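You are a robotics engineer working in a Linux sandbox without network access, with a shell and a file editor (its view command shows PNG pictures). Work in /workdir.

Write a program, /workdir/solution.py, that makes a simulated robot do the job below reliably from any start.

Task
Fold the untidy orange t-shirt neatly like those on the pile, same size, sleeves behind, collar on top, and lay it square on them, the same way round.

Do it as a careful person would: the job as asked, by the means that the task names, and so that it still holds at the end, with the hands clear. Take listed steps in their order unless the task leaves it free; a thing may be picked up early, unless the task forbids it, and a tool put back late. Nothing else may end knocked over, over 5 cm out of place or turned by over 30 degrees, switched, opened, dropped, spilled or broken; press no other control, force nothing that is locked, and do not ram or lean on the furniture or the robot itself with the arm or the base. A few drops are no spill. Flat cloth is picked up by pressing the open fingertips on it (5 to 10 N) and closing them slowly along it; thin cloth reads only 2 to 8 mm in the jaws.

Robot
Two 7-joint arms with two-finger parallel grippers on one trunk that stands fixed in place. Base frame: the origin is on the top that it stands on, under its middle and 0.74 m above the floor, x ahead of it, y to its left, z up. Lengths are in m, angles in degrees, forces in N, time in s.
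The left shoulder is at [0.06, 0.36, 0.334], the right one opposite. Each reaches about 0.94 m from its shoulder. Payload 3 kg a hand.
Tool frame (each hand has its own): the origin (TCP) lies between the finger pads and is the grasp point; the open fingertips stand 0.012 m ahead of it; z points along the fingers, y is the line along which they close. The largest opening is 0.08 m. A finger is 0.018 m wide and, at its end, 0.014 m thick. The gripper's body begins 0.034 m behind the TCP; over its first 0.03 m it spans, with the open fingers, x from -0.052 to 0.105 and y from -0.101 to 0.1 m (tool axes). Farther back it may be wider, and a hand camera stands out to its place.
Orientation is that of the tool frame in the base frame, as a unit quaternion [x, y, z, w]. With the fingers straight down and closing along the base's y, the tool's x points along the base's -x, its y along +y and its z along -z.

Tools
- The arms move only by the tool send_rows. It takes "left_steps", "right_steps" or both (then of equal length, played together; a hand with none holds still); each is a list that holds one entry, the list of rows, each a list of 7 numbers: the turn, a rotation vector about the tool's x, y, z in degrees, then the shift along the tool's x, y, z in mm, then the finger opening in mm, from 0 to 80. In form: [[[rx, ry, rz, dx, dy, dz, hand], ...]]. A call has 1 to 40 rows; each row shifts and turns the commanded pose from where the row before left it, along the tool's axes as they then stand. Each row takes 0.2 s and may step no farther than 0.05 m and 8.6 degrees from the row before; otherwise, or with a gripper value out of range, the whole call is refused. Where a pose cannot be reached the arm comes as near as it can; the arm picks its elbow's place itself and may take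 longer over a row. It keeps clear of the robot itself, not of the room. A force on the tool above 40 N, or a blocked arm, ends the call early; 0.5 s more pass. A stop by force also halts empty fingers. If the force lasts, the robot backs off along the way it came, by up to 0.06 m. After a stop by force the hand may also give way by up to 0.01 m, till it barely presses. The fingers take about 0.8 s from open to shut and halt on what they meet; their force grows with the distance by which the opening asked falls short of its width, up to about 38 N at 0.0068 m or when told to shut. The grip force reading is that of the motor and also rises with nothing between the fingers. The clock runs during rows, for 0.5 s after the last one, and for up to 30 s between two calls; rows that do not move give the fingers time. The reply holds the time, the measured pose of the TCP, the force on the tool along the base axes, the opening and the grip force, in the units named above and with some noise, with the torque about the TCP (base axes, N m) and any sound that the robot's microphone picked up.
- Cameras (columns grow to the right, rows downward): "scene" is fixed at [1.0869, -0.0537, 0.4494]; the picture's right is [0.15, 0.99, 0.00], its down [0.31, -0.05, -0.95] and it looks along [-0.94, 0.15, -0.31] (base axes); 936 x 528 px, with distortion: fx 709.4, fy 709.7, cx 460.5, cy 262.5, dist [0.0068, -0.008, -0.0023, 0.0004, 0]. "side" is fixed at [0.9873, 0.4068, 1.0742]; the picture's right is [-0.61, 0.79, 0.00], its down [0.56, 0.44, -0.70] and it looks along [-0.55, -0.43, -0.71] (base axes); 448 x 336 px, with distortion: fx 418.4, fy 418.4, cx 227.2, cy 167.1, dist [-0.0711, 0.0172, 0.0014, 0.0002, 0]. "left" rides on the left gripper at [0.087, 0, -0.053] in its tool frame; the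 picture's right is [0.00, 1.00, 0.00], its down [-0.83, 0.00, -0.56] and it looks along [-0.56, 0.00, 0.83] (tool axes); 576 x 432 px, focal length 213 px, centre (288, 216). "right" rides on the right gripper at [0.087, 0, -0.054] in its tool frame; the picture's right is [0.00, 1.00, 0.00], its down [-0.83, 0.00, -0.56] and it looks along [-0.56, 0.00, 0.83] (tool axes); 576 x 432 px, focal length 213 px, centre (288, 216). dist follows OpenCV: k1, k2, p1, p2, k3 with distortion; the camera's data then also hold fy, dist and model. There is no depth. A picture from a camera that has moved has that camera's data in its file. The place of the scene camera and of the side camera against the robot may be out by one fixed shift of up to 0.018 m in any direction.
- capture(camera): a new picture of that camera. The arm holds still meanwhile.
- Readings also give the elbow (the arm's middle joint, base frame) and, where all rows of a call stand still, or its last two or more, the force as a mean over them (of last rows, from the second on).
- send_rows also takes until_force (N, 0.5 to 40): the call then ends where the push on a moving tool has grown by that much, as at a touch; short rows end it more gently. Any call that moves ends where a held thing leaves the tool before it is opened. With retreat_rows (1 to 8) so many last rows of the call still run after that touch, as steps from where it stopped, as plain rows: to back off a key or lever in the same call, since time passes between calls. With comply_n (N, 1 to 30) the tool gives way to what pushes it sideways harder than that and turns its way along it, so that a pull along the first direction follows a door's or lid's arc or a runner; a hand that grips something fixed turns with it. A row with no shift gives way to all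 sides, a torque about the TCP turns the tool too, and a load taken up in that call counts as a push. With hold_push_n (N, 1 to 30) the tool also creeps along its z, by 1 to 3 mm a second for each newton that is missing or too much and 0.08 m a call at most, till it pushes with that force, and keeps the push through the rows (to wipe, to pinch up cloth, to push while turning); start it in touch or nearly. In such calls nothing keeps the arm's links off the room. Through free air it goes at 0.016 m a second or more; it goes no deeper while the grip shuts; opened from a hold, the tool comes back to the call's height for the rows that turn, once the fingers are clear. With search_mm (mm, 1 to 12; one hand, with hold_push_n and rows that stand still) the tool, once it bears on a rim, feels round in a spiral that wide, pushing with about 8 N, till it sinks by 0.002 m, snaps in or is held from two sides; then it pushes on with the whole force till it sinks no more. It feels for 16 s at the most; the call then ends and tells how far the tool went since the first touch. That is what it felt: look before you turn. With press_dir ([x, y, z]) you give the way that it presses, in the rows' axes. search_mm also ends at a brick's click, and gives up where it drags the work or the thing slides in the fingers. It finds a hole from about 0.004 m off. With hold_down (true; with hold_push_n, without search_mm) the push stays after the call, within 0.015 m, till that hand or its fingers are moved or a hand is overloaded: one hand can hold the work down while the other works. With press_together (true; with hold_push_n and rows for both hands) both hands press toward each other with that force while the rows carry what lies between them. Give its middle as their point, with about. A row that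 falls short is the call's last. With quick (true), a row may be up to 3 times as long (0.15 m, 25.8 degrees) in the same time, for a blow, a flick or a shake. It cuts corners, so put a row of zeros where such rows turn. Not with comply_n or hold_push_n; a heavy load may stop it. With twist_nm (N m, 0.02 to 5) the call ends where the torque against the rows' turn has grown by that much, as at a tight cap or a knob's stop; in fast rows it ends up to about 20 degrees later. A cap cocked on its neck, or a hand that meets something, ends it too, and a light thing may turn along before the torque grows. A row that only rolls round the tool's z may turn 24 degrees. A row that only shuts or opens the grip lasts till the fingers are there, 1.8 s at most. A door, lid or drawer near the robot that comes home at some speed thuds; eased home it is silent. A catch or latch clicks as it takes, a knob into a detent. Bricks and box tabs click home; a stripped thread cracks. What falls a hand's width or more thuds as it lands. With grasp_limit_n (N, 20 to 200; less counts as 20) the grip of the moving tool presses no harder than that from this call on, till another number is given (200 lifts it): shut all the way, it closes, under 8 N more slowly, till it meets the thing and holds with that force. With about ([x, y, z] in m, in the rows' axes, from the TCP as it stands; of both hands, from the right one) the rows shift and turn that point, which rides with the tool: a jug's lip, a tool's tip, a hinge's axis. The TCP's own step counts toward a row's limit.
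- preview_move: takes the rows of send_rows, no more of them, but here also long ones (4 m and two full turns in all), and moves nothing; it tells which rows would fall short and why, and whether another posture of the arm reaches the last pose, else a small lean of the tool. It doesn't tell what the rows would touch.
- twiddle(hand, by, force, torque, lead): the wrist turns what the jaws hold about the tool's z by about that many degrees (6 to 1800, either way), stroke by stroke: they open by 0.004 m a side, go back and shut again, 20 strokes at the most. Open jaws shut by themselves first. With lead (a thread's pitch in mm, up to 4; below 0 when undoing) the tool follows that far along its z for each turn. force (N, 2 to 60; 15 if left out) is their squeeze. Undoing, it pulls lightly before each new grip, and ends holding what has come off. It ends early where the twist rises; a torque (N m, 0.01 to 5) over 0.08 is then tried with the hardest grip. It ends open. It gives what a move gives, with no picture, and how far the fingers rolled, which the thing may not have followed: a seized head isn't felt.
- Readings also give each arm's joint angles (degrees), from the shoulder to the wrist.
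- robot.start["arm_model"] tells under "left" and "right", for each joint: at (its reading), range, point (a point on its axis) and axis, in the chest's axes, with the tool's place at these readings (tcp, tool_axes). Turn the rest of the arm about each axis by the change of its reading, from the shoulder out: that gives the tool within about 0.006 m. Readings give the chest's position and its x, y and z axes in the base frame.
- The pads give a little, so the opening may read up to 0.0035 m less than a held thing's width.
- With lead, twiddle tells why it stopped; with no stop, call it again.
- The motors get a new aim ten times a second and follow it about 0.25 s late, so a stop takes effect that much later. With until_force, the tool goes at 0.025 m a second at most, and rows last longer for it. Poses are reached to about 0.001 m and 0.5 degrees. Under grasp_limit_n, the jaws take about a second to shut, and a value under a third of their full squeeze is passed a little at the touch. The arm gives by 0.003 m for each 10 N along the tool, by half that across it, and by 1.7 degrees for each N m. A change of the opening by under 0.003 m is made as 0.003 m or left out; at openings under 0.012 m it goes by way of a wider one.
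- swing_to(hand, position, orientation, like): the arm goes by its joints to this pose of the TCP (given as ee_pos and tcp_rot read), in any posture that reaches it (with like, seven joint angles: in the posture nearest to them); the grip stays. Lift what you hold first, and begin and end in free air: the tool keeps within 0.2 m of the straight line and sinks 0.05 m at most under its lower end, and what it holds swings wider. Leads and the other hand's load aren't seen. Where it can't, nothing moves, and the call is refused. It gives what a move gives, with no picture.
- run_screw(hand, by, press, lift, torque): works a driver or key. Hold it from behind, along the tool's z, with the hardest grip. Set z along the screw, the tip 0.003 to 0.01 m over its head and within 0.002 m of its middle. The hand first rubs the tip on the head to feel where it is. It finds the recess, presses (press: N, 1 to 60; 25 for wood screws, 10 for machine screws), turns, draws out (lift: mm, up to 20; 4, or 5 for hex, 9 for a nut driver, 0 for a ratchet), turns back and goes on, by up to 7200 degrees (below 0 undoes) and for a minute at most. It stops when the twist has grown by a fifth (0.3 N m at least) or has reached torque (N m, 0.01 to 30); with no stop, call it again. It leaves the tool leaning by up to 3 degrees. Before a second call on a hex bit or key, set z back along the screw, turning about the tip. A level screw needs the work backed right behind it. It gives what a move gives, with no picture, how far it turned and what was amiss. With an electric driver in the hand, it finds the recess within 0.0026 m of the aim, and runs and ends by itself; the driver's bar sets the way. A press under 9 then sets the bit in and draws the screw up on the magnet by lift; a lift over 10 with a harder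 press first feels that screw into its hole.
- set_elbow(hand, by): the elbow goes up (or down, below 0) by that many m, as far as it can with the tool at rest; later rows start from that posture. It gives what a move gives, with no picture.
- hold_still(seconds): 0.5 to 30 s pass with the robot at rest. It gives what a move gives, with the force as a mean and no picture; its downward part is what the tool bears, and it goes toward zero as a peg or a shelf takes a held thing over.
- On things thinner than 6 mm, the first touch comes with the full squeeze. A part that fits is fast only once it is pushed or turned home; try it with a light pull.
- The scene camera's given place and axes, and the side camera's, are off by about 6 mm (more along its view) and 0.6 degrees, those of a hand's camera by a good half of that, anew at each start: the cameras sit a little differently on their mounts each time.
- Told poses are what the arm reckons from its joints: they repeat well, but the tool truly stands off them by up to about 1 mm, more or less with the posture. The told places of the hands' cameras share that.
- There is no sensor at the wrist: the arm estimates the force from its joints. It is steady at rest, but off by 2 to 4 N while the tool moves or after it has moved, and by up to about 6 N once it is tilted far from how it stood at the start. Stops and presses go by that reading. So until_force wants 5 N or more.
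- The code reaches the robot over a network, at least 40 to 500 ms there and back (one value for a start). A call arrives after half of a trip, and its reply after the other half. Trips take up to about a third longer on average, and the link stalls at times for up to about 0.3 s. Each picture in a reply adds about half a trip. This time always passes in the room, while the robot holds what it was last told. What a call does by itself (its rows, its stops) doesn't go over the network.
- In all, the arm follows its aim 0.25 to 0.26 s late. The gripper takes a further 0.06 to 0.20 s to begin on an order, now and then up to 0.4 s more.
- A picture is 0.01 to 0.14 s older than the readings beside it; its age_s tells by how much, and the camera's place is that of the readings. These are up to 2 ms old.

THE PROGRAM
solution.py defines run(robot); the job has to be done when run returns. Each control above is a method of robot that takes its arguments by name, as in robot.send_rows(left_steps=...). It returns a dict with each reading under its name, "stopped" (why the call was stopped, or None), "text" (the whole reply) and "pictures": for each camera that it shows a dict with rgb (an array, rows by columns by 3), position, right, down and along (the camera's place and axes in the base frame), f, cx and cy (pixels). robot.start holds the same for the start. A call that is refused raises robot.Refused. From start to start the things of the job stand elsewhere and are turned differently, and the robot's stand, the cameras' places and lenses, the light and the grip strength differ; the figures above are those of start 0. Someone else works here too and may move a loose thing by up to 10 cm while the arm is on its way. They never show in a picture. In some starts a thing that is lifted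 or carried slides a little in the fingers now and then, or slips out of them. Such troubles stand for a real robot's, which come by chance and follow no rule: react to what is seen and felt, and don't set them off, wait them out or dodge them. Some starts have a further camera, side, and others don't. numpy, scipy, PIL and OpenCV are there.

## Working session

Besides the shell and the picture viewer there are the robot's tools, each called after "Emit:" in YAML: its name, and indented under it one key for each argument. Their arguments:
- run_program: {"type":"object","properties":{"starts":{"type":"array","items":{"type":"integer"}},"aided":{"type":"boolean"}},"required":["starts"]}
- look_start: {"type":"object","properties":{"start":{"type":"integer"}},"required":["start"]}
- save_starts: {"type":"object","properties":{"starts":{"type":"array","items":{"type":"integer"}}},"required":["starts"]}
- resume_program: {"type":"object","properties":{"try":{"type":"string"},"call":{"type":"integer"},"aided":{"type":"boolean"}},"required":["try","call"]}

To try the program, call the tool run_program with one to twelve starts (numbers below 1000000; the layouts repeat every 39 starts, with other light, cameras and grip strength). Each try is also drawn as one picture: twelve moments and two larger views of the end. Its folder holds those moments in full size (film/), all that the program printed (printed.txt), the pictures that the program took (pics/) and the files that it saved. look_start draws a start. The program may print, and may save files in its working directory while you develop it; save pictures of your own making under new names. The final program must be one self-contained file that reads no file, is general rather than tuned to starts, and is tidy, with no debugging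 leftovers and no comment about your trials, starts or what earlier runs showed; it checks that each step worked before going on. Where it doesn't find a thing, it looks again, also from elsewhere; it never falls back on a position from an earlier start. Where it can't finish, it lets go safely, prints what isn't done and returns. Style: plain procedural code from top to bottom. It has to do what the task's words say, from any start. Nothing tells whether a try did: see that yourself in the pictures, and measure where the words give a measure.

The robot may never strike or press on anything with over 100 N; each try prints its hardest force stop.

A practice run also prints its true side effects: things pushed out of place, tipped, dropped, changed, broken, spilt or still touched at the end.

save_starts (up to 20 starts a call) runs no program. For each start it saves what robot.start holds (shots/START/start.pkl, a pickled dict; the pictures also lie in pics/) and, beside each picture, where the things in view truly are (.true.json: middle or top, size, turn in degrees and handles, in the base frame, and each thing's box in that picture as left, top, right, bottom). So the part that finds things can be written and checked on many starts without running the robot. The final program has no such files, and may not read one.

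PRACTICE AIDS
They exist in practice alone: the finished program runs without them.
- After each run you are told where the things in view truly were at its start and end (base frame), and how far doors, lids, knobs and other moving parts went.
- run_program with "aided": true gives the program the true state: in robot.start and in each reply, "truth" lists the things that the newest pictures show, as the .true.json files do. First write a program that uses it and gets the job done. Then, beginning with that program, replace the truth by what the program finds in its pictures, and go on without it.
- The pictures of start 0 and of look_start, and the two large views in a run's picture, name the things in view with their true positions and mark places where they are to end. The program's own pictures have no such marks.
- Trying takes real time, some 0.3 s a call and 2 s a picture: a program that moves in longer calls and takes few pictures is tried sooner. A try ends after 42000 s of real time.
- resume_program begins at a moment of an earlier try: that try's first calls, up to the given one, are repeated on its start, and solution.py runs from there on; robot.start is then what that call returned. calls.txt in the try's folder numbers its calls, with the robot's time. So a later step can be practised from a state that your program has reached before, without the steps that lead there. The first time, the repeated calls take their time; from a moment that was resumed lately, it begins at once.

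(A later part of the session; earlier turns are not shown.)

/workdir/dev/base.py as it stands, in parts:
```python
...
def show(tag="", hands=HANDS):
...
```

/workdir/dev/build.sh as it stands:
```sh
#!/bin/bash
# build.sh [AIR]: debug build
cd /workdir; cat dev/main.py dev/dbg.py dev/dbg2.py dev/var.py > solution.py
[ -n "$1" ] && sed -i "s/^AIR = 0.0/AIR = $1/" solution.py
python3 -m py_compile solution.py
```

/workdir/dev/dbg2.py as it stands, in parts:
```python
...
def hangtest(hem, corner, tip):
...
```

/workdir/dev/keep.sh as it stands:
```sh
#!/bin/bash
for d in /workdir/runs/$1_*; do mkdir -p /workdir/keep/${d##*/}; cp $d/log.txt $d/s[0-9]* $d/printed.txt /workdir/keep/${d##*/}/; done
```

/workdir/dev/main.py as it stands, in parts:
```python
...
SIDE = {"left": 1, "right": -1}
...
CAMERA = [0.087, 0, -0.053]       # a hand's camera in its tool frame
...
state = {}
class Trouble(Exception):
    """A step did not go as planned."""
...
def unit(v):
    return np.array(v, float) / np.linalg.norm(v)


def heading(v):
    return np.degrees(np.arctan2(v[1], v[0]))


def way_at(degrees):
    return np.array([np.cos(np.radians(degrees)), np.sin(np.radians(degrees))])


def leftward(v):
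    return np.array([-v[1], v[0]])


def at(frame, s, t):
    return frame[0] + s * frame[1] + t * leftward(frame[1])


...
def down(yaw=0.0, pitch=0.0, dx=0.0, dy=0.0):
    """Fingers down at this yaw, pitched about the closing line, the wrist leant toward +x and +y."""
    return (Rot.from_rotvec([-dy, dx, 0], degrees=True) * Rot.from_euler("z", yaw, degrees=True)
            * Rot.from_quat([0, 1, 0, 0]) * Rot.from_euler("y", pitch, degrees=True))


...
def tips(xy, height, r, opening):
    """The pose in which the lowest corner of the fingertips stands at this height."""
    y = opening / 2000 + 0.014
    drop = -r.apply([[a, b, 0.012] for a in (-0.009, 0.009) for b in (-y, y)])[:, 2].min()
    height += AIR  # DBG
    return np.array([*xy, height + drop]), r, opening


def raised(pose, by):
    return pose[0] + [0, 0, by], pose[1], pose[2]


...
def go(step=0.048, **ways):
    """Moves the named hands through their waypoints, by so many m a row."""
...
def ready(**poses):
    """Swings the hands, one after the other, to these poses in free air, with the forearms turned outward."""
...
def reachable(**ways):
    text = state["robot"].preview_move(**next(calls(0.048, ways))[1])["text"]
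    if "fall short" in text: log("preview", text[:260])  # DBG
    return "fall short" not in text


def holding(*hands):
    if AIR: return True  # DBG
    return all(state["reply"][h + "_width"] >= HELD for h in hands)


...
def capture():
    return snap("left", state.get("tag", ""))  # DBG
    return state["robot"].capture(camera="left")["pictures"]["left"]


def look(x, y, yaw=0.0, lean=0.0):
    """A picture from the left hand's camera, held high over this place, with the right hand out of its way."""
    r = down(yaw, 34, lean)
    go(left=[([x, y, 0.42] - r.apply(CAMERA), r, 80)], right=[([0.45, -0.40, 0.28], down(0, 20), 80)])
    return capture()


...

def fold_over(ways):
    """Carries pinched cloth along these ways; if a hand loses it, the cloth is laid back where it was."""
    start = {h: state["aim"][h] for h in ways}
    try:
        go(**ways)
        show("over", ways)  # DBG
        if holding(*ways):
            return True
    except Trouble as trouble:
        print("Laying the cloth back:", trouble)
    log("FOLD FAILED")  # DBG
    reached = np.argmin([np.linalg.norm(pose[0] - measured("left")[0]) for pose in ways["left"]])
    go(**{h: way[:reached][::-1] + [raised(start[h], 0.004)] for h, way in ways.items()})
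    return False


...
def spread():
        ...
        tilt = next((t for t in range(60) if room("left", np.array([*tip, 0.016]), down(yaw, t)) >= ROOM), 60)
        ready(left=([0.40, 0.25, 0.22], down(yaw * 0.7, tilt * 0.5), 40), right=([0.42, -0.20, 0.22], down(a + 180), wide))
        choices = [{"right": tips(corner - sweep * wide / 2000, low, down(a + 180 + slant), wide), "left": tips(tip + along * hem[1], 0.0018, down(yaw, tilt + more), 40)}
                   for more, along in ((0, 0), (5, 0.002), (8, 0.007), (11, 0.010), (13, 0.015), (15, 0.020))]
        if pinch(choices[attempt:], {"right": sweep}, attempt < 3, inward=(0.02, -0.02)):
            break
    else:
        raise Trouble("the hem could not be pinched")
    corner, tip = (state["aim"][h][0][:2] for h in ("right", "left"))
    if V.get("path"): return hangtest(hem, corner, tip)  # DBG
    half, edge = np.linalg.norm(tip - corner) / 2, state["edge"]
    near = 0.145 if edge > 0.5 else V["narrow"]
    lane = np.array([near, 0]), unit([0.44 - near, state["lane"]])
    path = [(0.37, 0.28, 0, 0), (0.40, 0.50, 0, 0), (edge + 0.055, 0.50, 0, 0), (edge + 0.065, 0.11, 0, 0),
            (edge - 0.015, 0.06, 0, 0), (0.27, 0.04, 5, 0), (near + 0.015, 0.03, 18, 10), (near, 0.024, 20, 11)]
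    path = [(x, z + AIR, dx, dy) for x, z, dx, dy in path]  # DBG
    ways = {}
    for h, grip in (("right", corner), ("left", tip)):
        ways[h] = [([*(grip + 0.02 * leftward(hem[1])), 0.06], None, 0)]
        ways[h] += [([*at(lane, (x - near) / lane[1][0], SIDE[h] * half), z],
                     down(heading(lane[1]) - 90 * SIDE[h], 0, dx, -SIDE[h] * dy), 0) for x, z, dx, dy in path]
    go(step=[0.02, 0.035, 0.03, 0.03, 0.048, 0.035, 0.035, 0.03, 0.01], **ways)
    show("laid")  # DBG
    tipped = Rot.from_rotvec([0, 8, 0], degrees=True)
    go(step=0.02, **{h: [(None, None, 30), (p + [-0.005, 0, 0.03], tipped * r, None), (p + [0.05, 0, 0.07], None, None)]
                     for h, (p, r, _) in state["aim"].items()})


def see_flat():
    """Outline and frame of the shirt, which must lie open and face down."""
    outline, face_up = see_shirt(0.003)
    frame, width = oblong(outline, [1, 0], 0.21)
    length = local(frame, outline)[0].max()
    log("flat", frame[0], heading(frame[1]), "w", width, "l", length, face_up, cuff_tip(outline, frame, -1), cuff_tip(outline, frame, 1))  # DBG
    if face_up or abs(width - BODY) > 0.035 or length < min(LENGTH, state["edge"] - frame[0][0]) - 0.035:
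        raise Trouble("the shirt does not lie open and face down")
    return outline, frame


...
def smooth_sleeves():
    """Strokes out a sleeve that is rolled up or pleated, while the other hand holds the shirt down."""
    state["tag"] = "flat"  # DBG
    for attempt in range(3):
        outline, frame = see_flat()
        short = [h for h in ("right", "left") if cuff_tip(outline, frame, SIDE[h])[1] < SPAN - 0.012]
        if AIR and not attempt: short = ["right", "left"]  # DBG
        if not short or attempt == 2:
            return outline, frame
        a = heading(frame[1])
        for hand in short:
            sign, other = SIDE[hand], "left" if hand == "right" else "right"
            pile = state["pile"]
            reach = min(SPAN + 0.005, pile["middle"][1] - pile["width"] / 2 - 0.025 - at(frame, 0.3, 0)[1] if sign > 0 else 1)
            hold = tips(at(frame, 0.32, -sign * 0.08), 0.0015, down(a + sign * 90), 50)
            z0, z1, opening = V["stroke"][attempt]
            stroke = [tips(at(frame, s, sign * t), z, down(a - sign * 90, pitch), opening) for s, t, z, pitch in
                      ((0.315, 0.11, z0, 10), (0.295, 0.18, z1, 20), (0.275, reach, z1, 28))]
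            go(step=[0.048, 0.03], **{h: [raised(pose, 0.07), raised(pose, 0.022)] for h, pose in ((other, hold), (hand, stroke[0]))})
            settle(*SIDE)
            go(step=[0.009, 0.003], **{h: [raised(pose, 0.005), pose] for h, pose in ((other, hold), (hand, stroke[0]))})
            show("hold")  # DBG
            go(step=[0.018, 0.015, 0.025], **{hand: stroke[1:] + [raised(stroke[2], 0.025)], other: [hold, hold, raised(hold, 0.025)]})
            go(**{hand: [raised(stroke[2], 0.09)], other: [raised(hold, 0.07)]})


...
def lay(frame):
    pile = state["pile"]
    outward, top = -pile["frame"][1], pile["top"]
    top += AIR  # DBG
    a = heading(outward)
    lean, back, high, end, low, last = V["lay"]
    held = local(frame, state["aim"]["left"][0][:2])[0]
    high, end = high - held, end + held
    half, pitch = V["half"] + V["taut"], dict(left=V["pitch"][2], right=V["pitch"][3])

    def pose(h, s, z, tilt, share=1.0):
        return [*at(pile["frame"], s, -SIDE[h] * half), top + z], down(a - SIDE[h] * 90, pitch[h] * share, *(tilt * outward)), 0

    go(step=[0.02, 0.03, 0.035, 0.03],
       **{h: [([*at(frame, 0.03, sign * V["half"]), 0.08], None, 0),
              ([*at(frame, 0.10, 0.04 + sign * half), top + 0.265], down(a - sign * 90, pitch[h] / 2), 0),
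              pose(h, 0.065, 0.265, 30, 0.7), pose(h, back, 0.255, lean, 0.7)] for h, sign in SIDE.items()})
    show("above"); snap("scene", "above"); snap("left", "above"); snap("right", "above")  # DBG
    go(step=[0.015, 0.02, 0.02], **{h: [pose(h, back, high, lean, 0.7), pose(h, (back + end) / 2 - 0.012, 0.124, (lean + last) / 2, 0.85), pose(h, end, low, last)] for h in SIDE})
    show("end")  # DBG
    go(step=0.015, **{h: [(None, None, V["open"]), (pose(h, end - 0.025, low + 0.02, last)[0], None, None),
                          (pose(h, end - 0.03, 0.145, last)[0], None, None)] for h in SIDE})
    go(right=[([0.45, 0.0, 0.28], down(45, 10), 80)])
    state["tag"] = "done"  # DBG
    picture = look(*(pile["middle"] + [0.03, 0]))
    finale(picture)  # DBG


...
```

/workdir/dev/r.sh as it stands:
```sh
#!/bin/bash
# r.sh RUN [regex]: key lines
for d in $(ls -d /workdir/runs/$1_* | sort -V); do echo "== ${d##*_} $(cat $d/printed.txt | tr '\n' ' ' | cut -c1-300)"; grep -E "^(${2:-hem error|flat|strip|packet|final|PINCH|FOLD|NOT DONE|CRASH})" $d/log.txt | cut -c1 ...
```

```bash
cd /workdir; python3 - <<'E'
s=open('dev/main.py').read()
a=s.index('    corner, tip = (state["aim"][h][0][:2] for h in ("right", "left"))')
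b=s.index('def see_flat')
s=s[:a]+'''    corner, tip = (state["aim"][h][0][:2] for h in ("right", "left"))
    if V.get("path"): return hangtest(hem, corner, tip)  # DBG
    half, edge = np.linalg.norm(tip - corner) / 2, state["edge"]
    near = 0.145 if edge > 0.5 else V["narrow"]
    lane = np.array([near, 0]), unit([0.44 - near, state["lane"]])

    def hold(x, z, slope=0.0, yaw=0.0, lean=0.0):
        """The hem across the lane; with a slope its left end is lower, so that the left sleeve swings out."""
        middle = at(lane, (x - near) / lane[1][0], 0), way_at(heading(lane[1]) + yaw)
        z += AIR  # DBG
        return {h: ([*at(middle, 0, sign * half), z - sign * slope],
                    down(heading(middle[1]) - 90 * sign, 0, lean, -0.55 * sign * lean), 0) for h, sign in SIDE.items()}

    slope = V["slope"]
    off = {h: raised((p + [*(0.02 * leftward(hem[1])), 0], r, 0), 0.045) for h, (p, r, _) in state["aim"].items()}
    carry([0.02, 0.035, 0.03], off, hold(0.37, 0.28, slope), hold(0.40, 0.50, slope))
    carry([0.03, 0.04, 0.03, 0.03, 0.03, 0.03, 0.01], hold(edge + 0.055, 0.50, slope), hold(edge + 0.055, 0.33, slope),
          hold(edge - 0.17, 0.27, slope), hold(near + 0.10, 0.195, 0, -3), hold(near + 0.033, 0.093, 0, -3, 12),
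          hold(near + 0.015, 0.03, 0, -3, 18), hold(near, 0.024, 0, -3, 20))
    show("laid")  # DBG
    tipped = Rot.from_rotvec([0, 8, 0], degrees=True)
    go(step=0.02, **{h: [(None, None, 30), (p + [-0.005, 0, 0.03], tipped * r, None), (p + [0.05, 0, 0.07], None, None)]
                     for h, (p, r, _) in state["aim"].items()})


'''+s[b:]
s=s.replace('''def fold_over(ways):''','''def carry(step, *waypoints):
    """Takes cloth that both hands hold through these waypoints."""
    go(step=step, **{h: [waypoint[h] for waypoint in waypoints] for h in SIDE})
    if not holding(*SIDE):
        raise Trouble("the shirt slipped from the fingers")


def fold_over(ways):''')
s=s.replace('''    go(left=[([x, y, 0.42] - r.apply(CAMERA), r, 80)], right=[([0.45, -0.40, 0.28], down(0, 20), 80)])
    return capture()''','''    poses = {"right": (np.array([0.45, -0.40, 0.28]), down(0, 20), 80), "left": ([x, y, 0.42] - r.apply(CAMERA), r, 80)}
    ways = {h: [pose] for h, pose in poses.items()}
    if not reachable(**ways):
        ready(**poses)
    go(**ways)
    return capture()''')
s=s.replace('''        if not short or attempt == 2:''','''        if not V["stroke"]: short = []  # DBG
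        if not short or attempt == 2:''')
s=s.replace('''            z0, z1, opening = V["stroke"][attempt]''','''            t0, z0, z1, opening = V["stroke"][attempt]''')
s=s.replace('((0.315, 0.11, z0, 10),','((0.315, t0, z0, 10),')
s=s.replace('''hold = tips(at(frame, 0.32, -sign * 0.08), 0.0015,''','''hold = tips(at(frame, 0.32, -sign * 0.09), V["hold"],''')
s=s.replace('''    lean, back, high, end, low, last = V["lay"]
''','''    lean, back, high, end, low, last = V["lay"]
    if pile["middle"][0] < 0.3: lean = 65  # DBG
''')
open('dev/main.py','w').write(s)
E
cat > dev/var.py <<'E'

AIR = 0.0
V = {}
S1 = [(0.06, 0.006, 0.003, 50), (0.10, 0.004, 0.002, 50)]
S2 = [(0.06, 0.0035, 0.003, 50), (0.10, 0.004, 0.002, 50)]
S3 = [(0.125, 0.006, 0.003, 50), (0.10, 0.004, 0.002, 50)]
BASE = dict(narrow=0.135, slope=0.045, h1=(35, 27, 0.0045), stroke=S1, hold=0.0, side=(0.008, 36, 0.0012, 0.8, 0), turn=(0, 30), hem_s=0.04, bend=(0.012, 0.002), away=0.0, less=-0.002,
            halve=(0.008, 36, 0.002, 0.02, 1), crease=0.036, away2=0.01, last=(0.011, 38, 0.002, -10, 1), half=0.068, taut=0.002, pitch=(-5, -7, -8, -32), lay=(50, 0.222, 0.204, 0.017, 0.04, 30), open=36)
SYM = dict(last=(0.012, 40, 0.002, -5, 0))
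DEEP = dict(last=(0.016, 48, 0.002, -5, 0))
VARIANTS = {16: dict(SYM), 21: dict(stroke=S3, narrow=0.125), 18: dict(DEEP), 22: dict(stroke=S2), 3: dict(SYM, stroke=S2), 9: dict(DEEP, stroke=S2),
            23: dict(SYM, stroke=S3), 30: dict(stroke=S3, slope=0.04), 33: dict(SYM, stroke=[]), 37: dict(stroke=[]), 10: dict(DEEP, stroke=[]), 28: dict(slope=0.04)}
E
dev/build.sh
```

```text
(no output)
```

Emit:
run_program:
  starts: [3,9,10,16,18,21,22,23,28,30,33,37]
  aided: true

```text
start 3: the program ran to its end; ended at 168 s after 100 calls; force stops 0; side effects: none; picture: runs/028_start3/film.png
truly, at the start (base frame, m): orange t-shirt middle [0.251, -0.003, 0.006], its own corners (two of the hem, then the upper outer ends) [[0.229, -0.061, 0.013], [0.176, 0.256, 0.013], [0.23, -0.023, 0.017], [0.333, -0.016, 0.021]], the middle of its top edge [0.199, -0.183, 0.002], 60% lying open; folded orange t-shirt middle [0.323, 0.432, 0.052], turned 90.0 degrees; folded orange t-shirt middle [0.31, 0.433, 0.031], turned 91.0 degrees; folded orange t-shirt middle [0.319, 0.43, 0.01], turned 89.0 degrees
truly, at the end (base frame, m): orange t-shirt middle [0.317, 0.436, 0.076], its own corners (two of the hem, then the upper outer ends) [[0.217, 0.377, 0.072], [0.221, 0.472, 0.064], [0.274, 0.413, 0.067], [0.299, 0.493, 0.075]], the middle of its top edge [0.206, 0.428, 0.061], 27% lying open; folded orange t-shirt middle [0.323, 0.432, 0.052], turned 90.0 degrees; folded orange t-shirt middle [0.31, 0.433, 0.031], turned 91.0 degrees; folded orange t-shirt middle [0.319, 0.43, 0.01], turned 89.0 degrees
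The shirt lies folded on the pile.

start 9: the program ran to its end; ended at 177 s after 100 calls; force stops 0; side effects: none; picture: runs/028_start9/film.png
truly, at the start (base frame, m): orange t-shirt middle [0.247, -0.031, 0.006], its own corners (two of the hem, then the upper outer ends) [[0.241, -0.093, 0.013], [0.103, 0.198, 0.013], [0.232, -0.055, 0.017], [0.328, -0.021, 0.021]], the middle of its top edge [0.245, -0.218, 0.002], 60% lying open; folded orange t-shirt middle [0.323, 0.432, 0.052], turned 90.0 degrees; folded orange t-shirt middle [0.31, 0.433, 0.031], turned 91.0 degrees; folded orange t-shirt middle [0.319, 0.43, 0.01], turned 89.0 degrees
truly, at the end (base frame, m): orange t-shirt middle [0.325, 0.435, 0.076], its own corners (two of the hem, then the upper outer ends) [[0.228, 0.374, 0.067], [0.222, 0.464, 0.067], [0.307, 0.403, 0.074], [0.307, 0.477, 0.075]], the middle of its top edge [0.209, 0.438, 0.063], 26% lying open; folded orange t-shirt middle [0.323, 0.432, 0.052], turned 90.0 degrees; folded orange t-shirt middle [0.31, 0.433, 0.031], turned 91.0 degrees; folded orange t-shirt middle [0.319, 0.43, 0.01], turned 89.0 degrees
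The shirt lies folded on the pile.

start 10: the program ran to its end; ended at 170 s after 93 calls; force stops 0; side effects: none; picture: runs/028_start10/film.png
truly, at the start (base frame, m): orange t-shirt middle [0.331, -0.025, 0.006], its own corners (two of the hem, then the upper outer ends) [[0.305, -0.082, 0.013], [0.272, 0.238, 0.013], [0.309, -0.043, 0.017], [0.411, -0.043, 0.021]], the middle of its top edge [0.268, -0.201, 0.002], 60% lying open; folded orange t-shirt middle [0.323, 0.432, 0.052], turned 90.0 degrees; folded orange t-shirt middle [0.31, 0.433, 0.031], turned 91.0 degrees; folded orange t-shirt middle [0.319, 0.43, 0.01], turned 89.0 degrees
truly, at the end (base frame, m): orange t-shirt middle [0.329, 0.434, 0.077], its own corners (two of the hem, then the upper outer ends) [[0.235, 0.386, 0.069], [0.214, 0.48, 0.071], [0.314, 0.399, 0.074], [0.283, 0.403, 0.088]], the middle of its top edge [0.217, 0.443, 0.065], 26% lying open; folded orange t-shirt middle [0.323, 0.432, 0.052], turned 90.0 degrees; folded orange t-shirt middle [0.31, 0.433, 0.031], turned 91.0 degrees; folded orange t-shirt middle [0.319, 0.43, 0.01], turned 89.0 degrees
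The shirt lies folded on the pile.

start 16: the program ran to its end; ended at 168 s after 100 calls; force stops 0; side effects: none; picture: runs/028_start16/film.png
truly, at the start (base frame, m): orange t-shirt middle [0.239, 0.05, 0.006], its own corners (two of the hem, then the upper outer ends) [[0.203, -0.001, 0.013], [0.232, 0.32, 0.013], [0.214, 0.036, 0.017], [0.315, 0.017, 0.021]], the middle of its top edge [0.144, -0.111, 0.002], 60% lying open; folded orange t-shirt middle [0.273, 0.482, 0.052], turned 90.0 degrees; folded orange t-shirt middle [0.26, 0.483, 0.031], turned 91.0 degrees; folded orange t-shirt middle [0.269, 0.48, 0.01], turned 89.0 degrees
truly, at the end (base frame, m): orange t-shirt middle [0.261, 0.485, 0.075], its own corners (two of the hem, then the upper outer ends) [[0.173, 0.432, 0.073], [0.161, 0.531, 0.066], [0.229, 0.453, 0.067], [0.227, 0.529, 0.075]], the middle of its top edge [0.149, 0.478, 0.051], 27% lying open; folded orange t-shirt middle [0.273, 0.482, 0.052], turned 90.0 degrees; folded orange t-shirt middle [0.26, 0.483, 0.031], turned 91.0 degrees; folded orange t-shirt middle [0.269, 0.48, 0.01], turned 89.0 degrees
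The shirt lies folded on the pile.

start 18: the program ran to its end; ended at 156 s after 93 calls; force stops 0; side effects: none; picture: runs/028_start18/film.png
truly, at the start (base frame, m): orange t-shirt middle [0.305, -0.117, 0.006], its own corners (two of the hem, then the upper outer ends) [[0.292, -0.178, 0.013], [0.187, 0.126, 0.013], [0.287, -0.14, 0.017], [0.387, -0.117, 0.021]], the middle of its top edge [0.283, -0.303, 0.002], 60% lying open; folded orange t-shirt middle [0.323, 0.332, 0.052], turned 90.0 degrees; folded orange t-shirt middle [0.31, 0.333, 0.031], turned 91.0 degrees
truly, at the end (base frame, m): orange t-shirt middle [0.33, 0.331, 0.076], its own corners (two of the hem, then the upper outer ends) [[0.236, 0.28, 0.068], [0.227, 0.359, 0.071], [0.314, 0.297, 0.071], [0.303, 0.381, 0.08]], the middle of its top edge [0.212, 0.334, 0.064], 26% lying open; folded orange t-shirt middle [0.323, 0.332, 0.052], turned 90.0 degrees; folded orange t-shirt middle [0.31, 0.333, 0.031], turned 91.0 degrees; folded orange t-shirt middle [0.319, 0.33, 0.01], turned 89.0 degrees
The shirt lies folded on the pile.

start 21: the program ran to its end; ended at 211 s after 109 calls; force stops 0; side effects: none; picture: runs/028_start21/film.png
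truly, at the start (base frame, m): orange t-shirt middle [0.225, 0.024, 0.006], its own corners (two of the hem, then the upper outer ends) [[0.222, -0.038, 0.013], [0.073, 0.247, 0.013], [0.211, -0.001, 0.017], [0.306, 0.037, 0.021]], the middle of its top edge [0.231, -0.163, 0.002], 60% lying open; folded orange t-shirt middle [0.273, 0.482, 0.052], turned 90.0 degrees; folded orange t-shirt middle [0.26, 0.483, 0.031], turned 91.0 degrees; folded orange t-shirt middle [0.269, 0.48, 0.01], turned 89.0 degrees
truly, at the end (base frame, m): orange t-shirt middle [0.251, 0.487, 0.076], its own corners (two of the hem, then the upper outer ends) [[0.151, 0.429, 0.059], [0.158, 0.529, 0.068], [0.21, 0.464, 0.069], [0.217, 0.538, 0.079]], the middle of its top edge [0.145, 0.483, 0.056], 27% lying open; folded orange t-shirt middle [0.273, 0.482, 0.052], turned 90.0 degrees; folded orange t-shirt middle [0.26, 0.483, 0.031], turned 91.0 degrees; folded orange t-shirt middle [0.269, 0.48, 0.01], turned 89.0 degrees
The shirt lies folded on the pile.

start 22: the program ran to its end; ended at 196 s after 100 calls; force stops 0; side effects: none; picture: runs/028_start22/film.png
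truly, at the start (base frame, m): orange t-shirt middle [0.275, -0.073, 0.006], its own corners (two of the hem, then the upper outer ends) [[0.265, -0.134, 0.013], [0.148, 0.166, 0.013], [0.258, -0.096, 0.017], [0.357, -0.069, 0.021]], the middle of its top edge [0.261, -0.26, 0.002], 60% lying open; folded orange t-shirt middle [0.323, 0.382, 0.052], turned 90.0 degrees; folded orange t-shirt middle [0.31, 0.383, 0.031], turned 91.0 degrees; folded orange t-shirt middle [0.319, 0.38, 0.01], turned 89.0 degrees
truly, at the end (base frame, m): orange t-shirt middle [0.306, 0.384, 0.075], its own corners (two of the hem, then the upper outer ends) [[0.21, 0.338, 0.072], [0.202, 0.406, 0.07], [0.282, 0.343, 0.071], [0.291, 0.436, 0.075]], the middle of its top edge [0.192, 0.374, 0.065], 26% lying open; folded orange t-shirt middle [0.323, 0.382, 0.052], turned 90.0 degrees; folded orange t-shirt middle [0.31, 0.383, 0.031], turned 91.0 degrees; folded orange t-shirt middle [0.319, 0.38, 0.01], turned 89.0 degrees
The shirt lies folded on the pile.

start 23: the program ran to its end; ended at 227 s after 107 calls; force stops 0; side effects: none; picture: runs/028_start23/film.png
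truly, at the start (base frame, m): orange t-shirt middle [0.275, -0.041, 0.006], its own corners (two of the hem, then the upper outer ends) [[0.23, -0.084, 0.013], [0.319, 0.225, 0.013], [0.248, -0.05, 0.017], [0.343, -0.088, 0.021]], the middle of its top edge [0.151, -0.181, 0.002], 60% lying open; folded orange t-shirt middle [0.323, 0.432, 0.052], turned 90.0 degrees; folded orange t-shirt middle [0.31, 0.433, 0.031], turned 91.0 degrees; folded orange t-shirt middle [0.319, 0.43, 0.01], turned 89.0 degrees
truly, at the end (base frame, m): orange t-shirt middle [0.325, 0.435, 0.076], its own corners (two of the hem, then the upper outer ends) [[0.221, 0.4, 0.073], [0.216, 0.484, 0.07], [0.305, 0.404, 0.071], [0.301, 0.484, 0.075]], the middle of its top edge [0.213, 0.429, 0.073], 26% lying open; folded orange t-shirt middle [0.323, 0.432, 0.052], turned 90.0 degrees; folded orange t-shirt middle [0.31, 0.433, 0.031], turned 91.0 degrees; folded orange t-shirt middle [0.319, 0.43, 0.01], turned 89.0 degrees
The shirt lies folded on the pile.

start 28: the program ran to its end; ended at 185 s after 100 calls; force stops 0; side effects: none; picture: runs/028_start28/film.png
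truly, at the start (base frame, m): orange t-shirt middle [0.249, -0.083, 0.006], its own corners (two of the hem, then the upper outer ends) [[0.215, -0.134, 0.013], [0.235, 0.187, 0.013], [0.224, -0.097, 0.017], [0.326, -0.114, 0.021]], the middle of its top edge [0.158, -0.246, 0.002], 60% lying open
truly, at the end (base frame, m): orange t-shirt middle [0.298, 0.384, 0.075], its own corners (two of the hem, then the upper outer ends) [[0.197, 0.338, 0.061], [0.206, 0.42, 0.07], [0.256, 0.345, 0.076], [0.267, 0.434, 0.076]], the middle of its top edge [0.189, 0.373, 0.053], 27% lying open; folded orange t-shirt middle [0.323, 0.382, 0.052], turned 90.0 degrees; folded orange t-shirt middle [0.31, 0.383, 0.031], turned 91.0 degrees; folded orange t-shirt middle [0.319, 0.38, 0.01], turned 89.0 degrees
The shirt lies folded on the pile.

start 30: the program ran to its end; ended at 181 s after 107 calls; force stops 0; side effects: none; picture: runs/028_start30/film.png
truly, at the start (base frame, m): orange t-shirt middle [0.326, 0.023, 0.006], its own corners (two of the hem, then the upper outer ends) [[0.301, -0.034, 0.013], [0.265, 0.286, 0.013], [0.304, 0.004, 0.017], [0.406, 0.005, 0.021]], the middle of its top edge [0.264, -0.154, 0.002], 60% lying open; folded orange t-shirt middle [0.323, 0.432, 0.052], turned 90.0 degrees; folded orange t-shirt middle [0.31, 0.433, 0.031], turned 91.0 degrees; folded orange t-shirt middle [0.319, 0.43, 0.01], turned 89.0 degrees
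truly, at the end (base frame, m): orange t-shirt middle [0.304, 0.431, 0.077], its own corners (two of the hem, then the upper outer ends) [[0.205, 0.383, 0.063], [0.195, 0.477, 0.06], [0.283, 0.395, 0.071], [0.288, 0.484, 0.075]], the middle of its top edge [0.197, 0.415, 0.061], 25% lying open; folded orange t-shirt middle [0.323, 0.432, 0.052], turned 90.0 degrees; folded orange t-shirt middle [0.31, 0.433, 0.031], turned 91.0 degrees; folded orange t-shirt middle [0.319, 0.43, 0.01], turned 89.0 degrees
The shirt lies folded on the pile.

start 33: the program ran to its end; ended at 173 s after 93 calls; force stops 0; side effects: none; picture: runs/028_start33/film.png
truly, at the start (base frame, m): orange t-shirt middle [0.307, 0.033, 0.006], its own corners (two of the hem, then the upper outer ends) [[0.281, -0.023, 0.013], [0.248, 0.297, 0.013], [0.285, 0.015, 0.017], [0.387, 0.015, 0.021]], the middle of its top edge [0.243, -0.143, 0.002], 60% lying open; folded orange t-shirt middle [0.323, 0.432, 0.052], turned 90.0 degrees; folded orange t-shirt middle [0.31, 0.433, 0.031], turned 91.0 degrees; folded orange t-shirt middle [0.319, 0.43, 0.01], turned 89.0 degrees
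truly, at the end (base frame, m): orange t-shirt middle [0.321, 0.432, 0.077], its own corners (two of the hem, then the upper outer ends) [[0.227, 0.391, 0.072], [0.22, 0.463, 0.072], [0.301, 0.406, 0.071], [0.267, 0.381, 0.089]], the middle of its top edge [0.209, 0.444, 0.063], 27% lying open; folded orange t-shirt middle [0.323, 0.432, 0.052], turned 90.0 degrees; folded orange t-shirt middle [0.31, 0.433, 0.031], turned 91.0 degrees; folded orange t-shirt middle [0.319, 0.43, 0.01], turned 89.0 degrees
The shirt lies folded on the pile.

start 37: the program ran to its end; ended at 162 s after 93 calls; force stops 0; side effects: none; picture: runs/028_start37/film.png
truly, at the start (base frame, m): orange t-shirt middle [0.311, 0.019, 0.006], its own corners (two of the hem, then the upper outer ends) [[0.29, -0.04, 0.013], [0.232, 0.277, 0.013], [0.291, -0.001, 0.017], [0.393, 0.007, 0.021]], the middle of its top edge [0.262, -0.162, 0.002], 61% lying open; folded orange t-shirt middle [0.323, 0.432, 0.052], turned 90.0 degrees; folded orange t-shirt middle [0.31, 0.433, 0.031], turned 91.0 degrees; folded orange t-shirt middle [0.319, 0.43, 0.01], turned 89.0 degrees
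truly, at the end (base frame, m): orange t-shirt middle [0.298, 0.431, 0.077], its own corners (two of the hem, then the upper outer ends) [[0.202, 0.389, 0.063], [0.2, 0.467, 0.062], [0.275, 0.398, 0.07], [0.256, 0.371, 0.096]], the middle of its top edge [0.195, 0.429, 0.058], 25% lying open; folded orange t-shirt middle [0.323, 0.432, 0.052], turned 90.0 degrees; folded orange t-shirt middle [0.31, 0.433, 0.031], turned 91.0 degrees; folded orange t-shirt middle [0.319, 0.43, 0.01], turned 89.0 degrees
The shirt lies folded on the pile.
```

```bash
cd /workdir; dev/keep.sh 028; dev/r.sh 028 'flat|half|strip|packet|final|PINCH|FOLD|NOT DONE|CRASH|preview' 170; python3 dev/s.py 028 - '_flat_' 6 300 0.05 0.62 -0.33 0.33 0.003
```

```text
== start3 The shirt lies folded on the pile. 
flat [0.1178, -0.0017] 2.0 w 0.3216 l 0.441 False [0.376, 0.1845] [0.339, 0.247]
flat [0.1179, -0.0004] 1.25 w 0.3223 l 0.4393 False [0.3245, 0.2607] [0.3366, 0.2502]
half [0.117, 0.0296] 2.25 2.4838 w 0.2459 rough 0.0029
strip [0.1153, -0.0002] 1.5 w 0.1731 l 0.4401 out 0.0019 [[-86, 87], [-87, 87], [-87, 87], [-87, 86], [-86, 85], [-84, 86], [-82, 85], [-80, 83], [-75, 82]]
packet [0.3362, -0.0023] 4.0 w 0.1743 l 0.2154 out 0.0012 [[-87, 86], [-88, 87], [-87, 87], [-86, 82]]
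final 0.076 s 0.0063 0.016 t -0.0064 0.001 mark [0.0925, -0.0004]
== start9 The shirt lies folded on the pile. 
flat [0.1163, -0.005] 3.0 w 0.319 l 0.44 False [0.3746, 0.1839] [0.3343, 0.2498]
flat [0.1155, -0.0046] 2.75 w 0.3204 l 0.4394 False [0.3234, 0.2592] [0.3329, 0.252]
half [0.1132, 0.028] 2.25 2.9258 w 0.248 rough 0.0039
strip [0.1119, -0.0042] 2.5 w 0.1755 l 0.4397 out 0.0024 [[-85, 84], [-88, 88], [-89, 89], [-90, 89], [-88, 87], [-86, 86], [-86, 85], [-84, 83], [-80, 82]]
packet [0.3273, 0.0056] 1.75 w 0.1772 l 0.2154 out 0.0024 [[-88, 87], [-88, 89], [-88, 87], [-90, 85]]
final 0.0758 s 0.0044 0.0128 t -0.0033 0.006 mark [0.0872, -0.0009]
== start10 The shirt lies folded on the pile. 
flat [0.1227, -0.0051] 1.75 w 0.3232 l 0.4379 False [0.3718, 0.1834] [0.337, 0.2489]
half [0.1212, 0.0258] 1.0 0.6026 w 0.2516 rough 0.0037
strip [0.1208, -0.0048] -1.0 w 0.1736 l 0.4361 out 0.0061 [[-87, 92], [-87, 91], [-88, 88], [-87, 86], [-86, 86], [-81, 86], [-79, 85], [-79, 85], [-73, 83]]
packet [0.343, -0.0125] 0.0 w 0.175 l 0.218 out 0.004 [[-86, 91], [-88, 88], [-87, 87], [-86, 86]]
final 0.0773 s 0.0019 0.014 t -0.0075 0.0049 mark [0.0797, -0.0123]
== start16 The shirt lies folded on the pile. 
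flat [0.1033, -0.0038] 3.5 w 0.3128 l 0.4055 False [0.3706, 0.1762] [0.3236, 0.2515]
flat [0.1059, -0.0047] 3.75 w 0.3145 l 0.4044 False [0.3273, 0.2522] [0.3223, 0.2532]
half [0.1008, 0.0248] 3.75 5.0681 w 0.2521 rough 0.0045
strip [0.0988, -0.009] 4.25 w 0.1741 l 0.4147 out 0.0031 [[-84, 85], [-85, 86], [-87, 87], [-89, 88], [-89, 88], [-87, 87], [-87, 85], [-84, 85]]
packet [0.314, 0.0034] 5.0 w 0.1769 l 0.2018 out 0.002 [[-90, 89], [-89, 89], [-87, 87], [-84, 84]]
final 0.0762 s 0.0046 0.018 t -0.0062 0.0041 mark [0.1012, -0.0053]
== start18 The shirt lies folded on the pile. 
flat [0.1136, -0.0019] -10.5 w 0.323 l 0.4416 False [0.3388, 0.2455] [0.33, 0.2522]
half [0.1163, 0.0248] -9.0 -9.6429 w 0.2539 rough 0.003
strip [0.1073, -0.0075] -9.75 w 0.1737 l 0.4416 out 0.0038 [[-87, 86], [-87, 90], [-88, 89], [-87, 87], [-86, 86], [-85, 86], [-87, 86], [-88, 84], [-87, 82]]
packet [0.3186, -0.0431] -9.5 w 0.1761 l 0.2178 out 0.0025 [[-90, 88], [-88, 88], [-88, 87], [-89, 86]]
final 0.0754 s -0.0001 0.0099 t 0.0021 0.0103 mark [0.0835, -0.006]
== start21 The shirt lies folded on the pile. 
preview left hand would fall short: row 8, 9, 10 (row 8: the arm would meet the robot's body; short by 0.016 m and 0.0 degrees; no clear posture reaches the last pose fro
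preview left hand would fall short: row 8 (row 8: the arm would meet the robot's body; short by 0.006 m and 0.0 degrees; no clear posture reaches the last pose from here;
flat [0.096, -0.0039] 1.0 w 0.3094 l 0.4129 False [0.3761, 0.1697] [0.3334, 0.2521]
flat [0.097, -0.003] 0.75 w 0.3149 l 0.4108 False [0.3303, 0.2093] [0.3373, 0.2506]
flat [0.096, -0.002] 0.75 w 0.3191 l 0.4108 False [0.3267, 0.2553] [0.3383, 0.2496]
half [0.096, 0.0291] 0.75 1.22 w 0.2505 rough 0.0059
strip [0.0935, -0.003] 0.5 w 0.1764 l 0.4112 out 0.0012 [[-88, 85], [-88, 88], [-89, 89], [-88, 88], [-87, 89], [-88, 86], [-87, 87], [-84, 86]]
packet [0.3058, 0.0002] -2.0 w 0.1807 l 0.2107 out 0.001 [[-88, 90], [-91, 90], [-90, 90], [-85, 88]]
final 0.0758 s 0.0053 0.022 t -0.0119 -0.0018 mark [0.1085, -0.0018]
== start22 The shirt lies folded on the pile. 
flat [0.113, -0.002] -2.5 w 0.3219 l 0.4375 False [0.3763, 0.1817] [0.3335, 0.2498]
flat [0.1131, -0.0008] -3.0 w 0.3227 l 0.437 False [0.3249, 0.2585] [0.3301, 0.2525]
half [0.1129, 0.0285] -3.0 -1.8298 w 0.2529 rough 0.0051
strip [0.1101, -0.008] -2.0 w 0.173 l 0.4396 out 0.0028 [[-83, 85], [-84, 86], [-87, 87], [-89, 87], [-88, 86], [-86, 86], [-86, 85], [-84, 83], [-80, 82]]
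packet [0.325, -0.0195] 0.0 w 0.173 l 0.217 out 0.005 [[-87, 91], [-86, 88], [-85, 82], [-84, 79]]
final 0.0769 s 0.0048 0.034 t -0.0024 -0.0009 mark [0.1033, -0.0042]
== start23 The shirt lies folded on the pile. 
flat [0.117, -0.007] 2.5 w 0.3196 l 0.4347 False [0.3725, 0.1804] [0.3273, 0.251]
flat [0.1158, -0.0061] 2.0 w 0.3201 l 0.4344 False [0.338, 0.2118] [0.3262, 0.2528]
flat [0.1151, -0.0067] 1.5 w 0.3193 l 0.4345 False [0.3294, 0.253] [0.3257, 0.2543]
half [0.1139, 0.0239] 1.25 1.4211 w 0.2464 rough 0.0029
strip [0.1116, -0.0049] 0.5 w 0.1734 l 0.4359 out 0.001 [[-85, 85], [-86, 87], [-87, 86], [-87, 87], [-87, 86], [-85, 86], [-84, 85], [-84, 83], [-77, 81]]
packet [0.3348, -0.0024] 0.75 w 0.1742 l 0.2113 out 0.0007 [[-86, 86], [-87, 87], [-87, 85], [-85, 85]]
final 0.0762 s 0.0053 0.0119 t -0.0094 -0.0 mark [0.0777, -0.0017]
== start28 The shirt lies folded on the pile. 
flat [0.116, -0.009] 0.0 w 0.322 l 0.438 False [0.371, 0.187] [0.331, 0.249]
flat [0.1159, -0.0079] -0.5 w 0.322 l 0.4367 False [0.3264, 0.2592] [0.3319, 0.2498]
half [0.113, 0.0249] -0.5 0.5489 w 0.2464 rough 0.0048
strip [0.109, -0.0114] 1.0 w 0.1761 l 0.4398 out 0.0014 [[-83, 87], [-85, 89], [-88, 87], [-88, 87], [-88, 88], [-88, 88], [-88, 87], [-86, 87], [-82, 84]]
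packet [0.324, -0.006] 0.0 w 0.176 l 0.218 out 0.004 [[-92, 89], [-89, 88], [-87, 88], [-85, 88]]
final 0.0763 s 0.0046 0.0277 t -0.0089 0.0006 mark [0.1127, 0.0055]
== start30 The shirt lies folded on the pile. 
flat [0.1143, -0.0077] 4.5 w 0.321 l 0.4398 False [0.3727, 0.1801] [0.3361, 0.2471]
flat [0.1145, -0.0063] 3.75 w 0.3215 l 0.4376 False [0.3337, 0.221] [0.3325, 0.2501]
flat [0.1144, -0.0067] 3.5 w 0.3215 l 0.4373 False [0.3236, 0.2565] [0.3345, 0.2498]
half [0.1117, 0.023] 4.0 4.621 w 0.2459 rough 0.0034
strip [0.1121, -0.0085] 4.0 w 0.1707 l 0.4373 out 0.0025 [[-85, 86], [-86, 87], [-87, 85], [-86, 85], [-85, 85], [-83, 84], [-82, 84], [-80, 83], [-75, 80]]
packet [0.3326, 0.0052] 4.75 w 0.1721 l 0.2136 out 0.0011 [[-86, 86], [-86, 86], [-86, 86], [-83, 84]]
final 0.0764 s 0.004 0.0271 t -0.0005 0.0051 mark [0.1014, 0.0036]
== start33 The shirt lies folded on the pile. 
flat [0.115, -0.0041] 0.5 w 0.3258 l 0.4414 False [0.3754, 0.1842] [0.3382, 0.2492]
half [0.1153, 0.0319] -1.75 0.0608 w 0.2534 rough 0.0053
strip [0.1126, -0.0047] -1.25 w 0.1738 l 0.4392 out 0.0026 [[-84, 85], [-85, 87], [-88, 87], [-88, 87], [-88, 86], [-85, 86], [-84, 86], [-82, 85], [-79, 81]]
packet [0.3316, -0.0104] -1.0 w 0.1759 l 0.2115 out 0.0028 [[-88, 90], [-89, 87], [-86, 87], [-84, 85]]
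final 0.0756 s 0.005 0.0139 t -0.0079 0.0015 mark [0.0863, -0.0083]
== start37 The shirt lies folded on the pile. 
flat [0.117, -0.0039] 1.5 w 0.3214 l 0.4413 False [0.3795, 0.1761] [0.3376, 0.2482]
half [0.118, 0.0267] 0.5 1.1335 w 0.2522 rough 0.0036
strip [0.1156, -0.0121] 1.0 w 0.1682 l 0.4414 out 0.002 [[-81, 79], [-83, 83], [-85, 85], [-85, 86], [-85, 84], [-84, 83], [-83, 82], [-83, 80], [-79, 77]]
packet [0.3353, -0.0088] 2.0 w 0.1679 l 0.2136 out 0.0046 [[-87, 88], [-84, 85], [-83, 79], [-83, 79]]
final 0.0764 s 0.0036 0.0251 t -0.0045 -0.0018 mark [0.111, -0.003]
23
```

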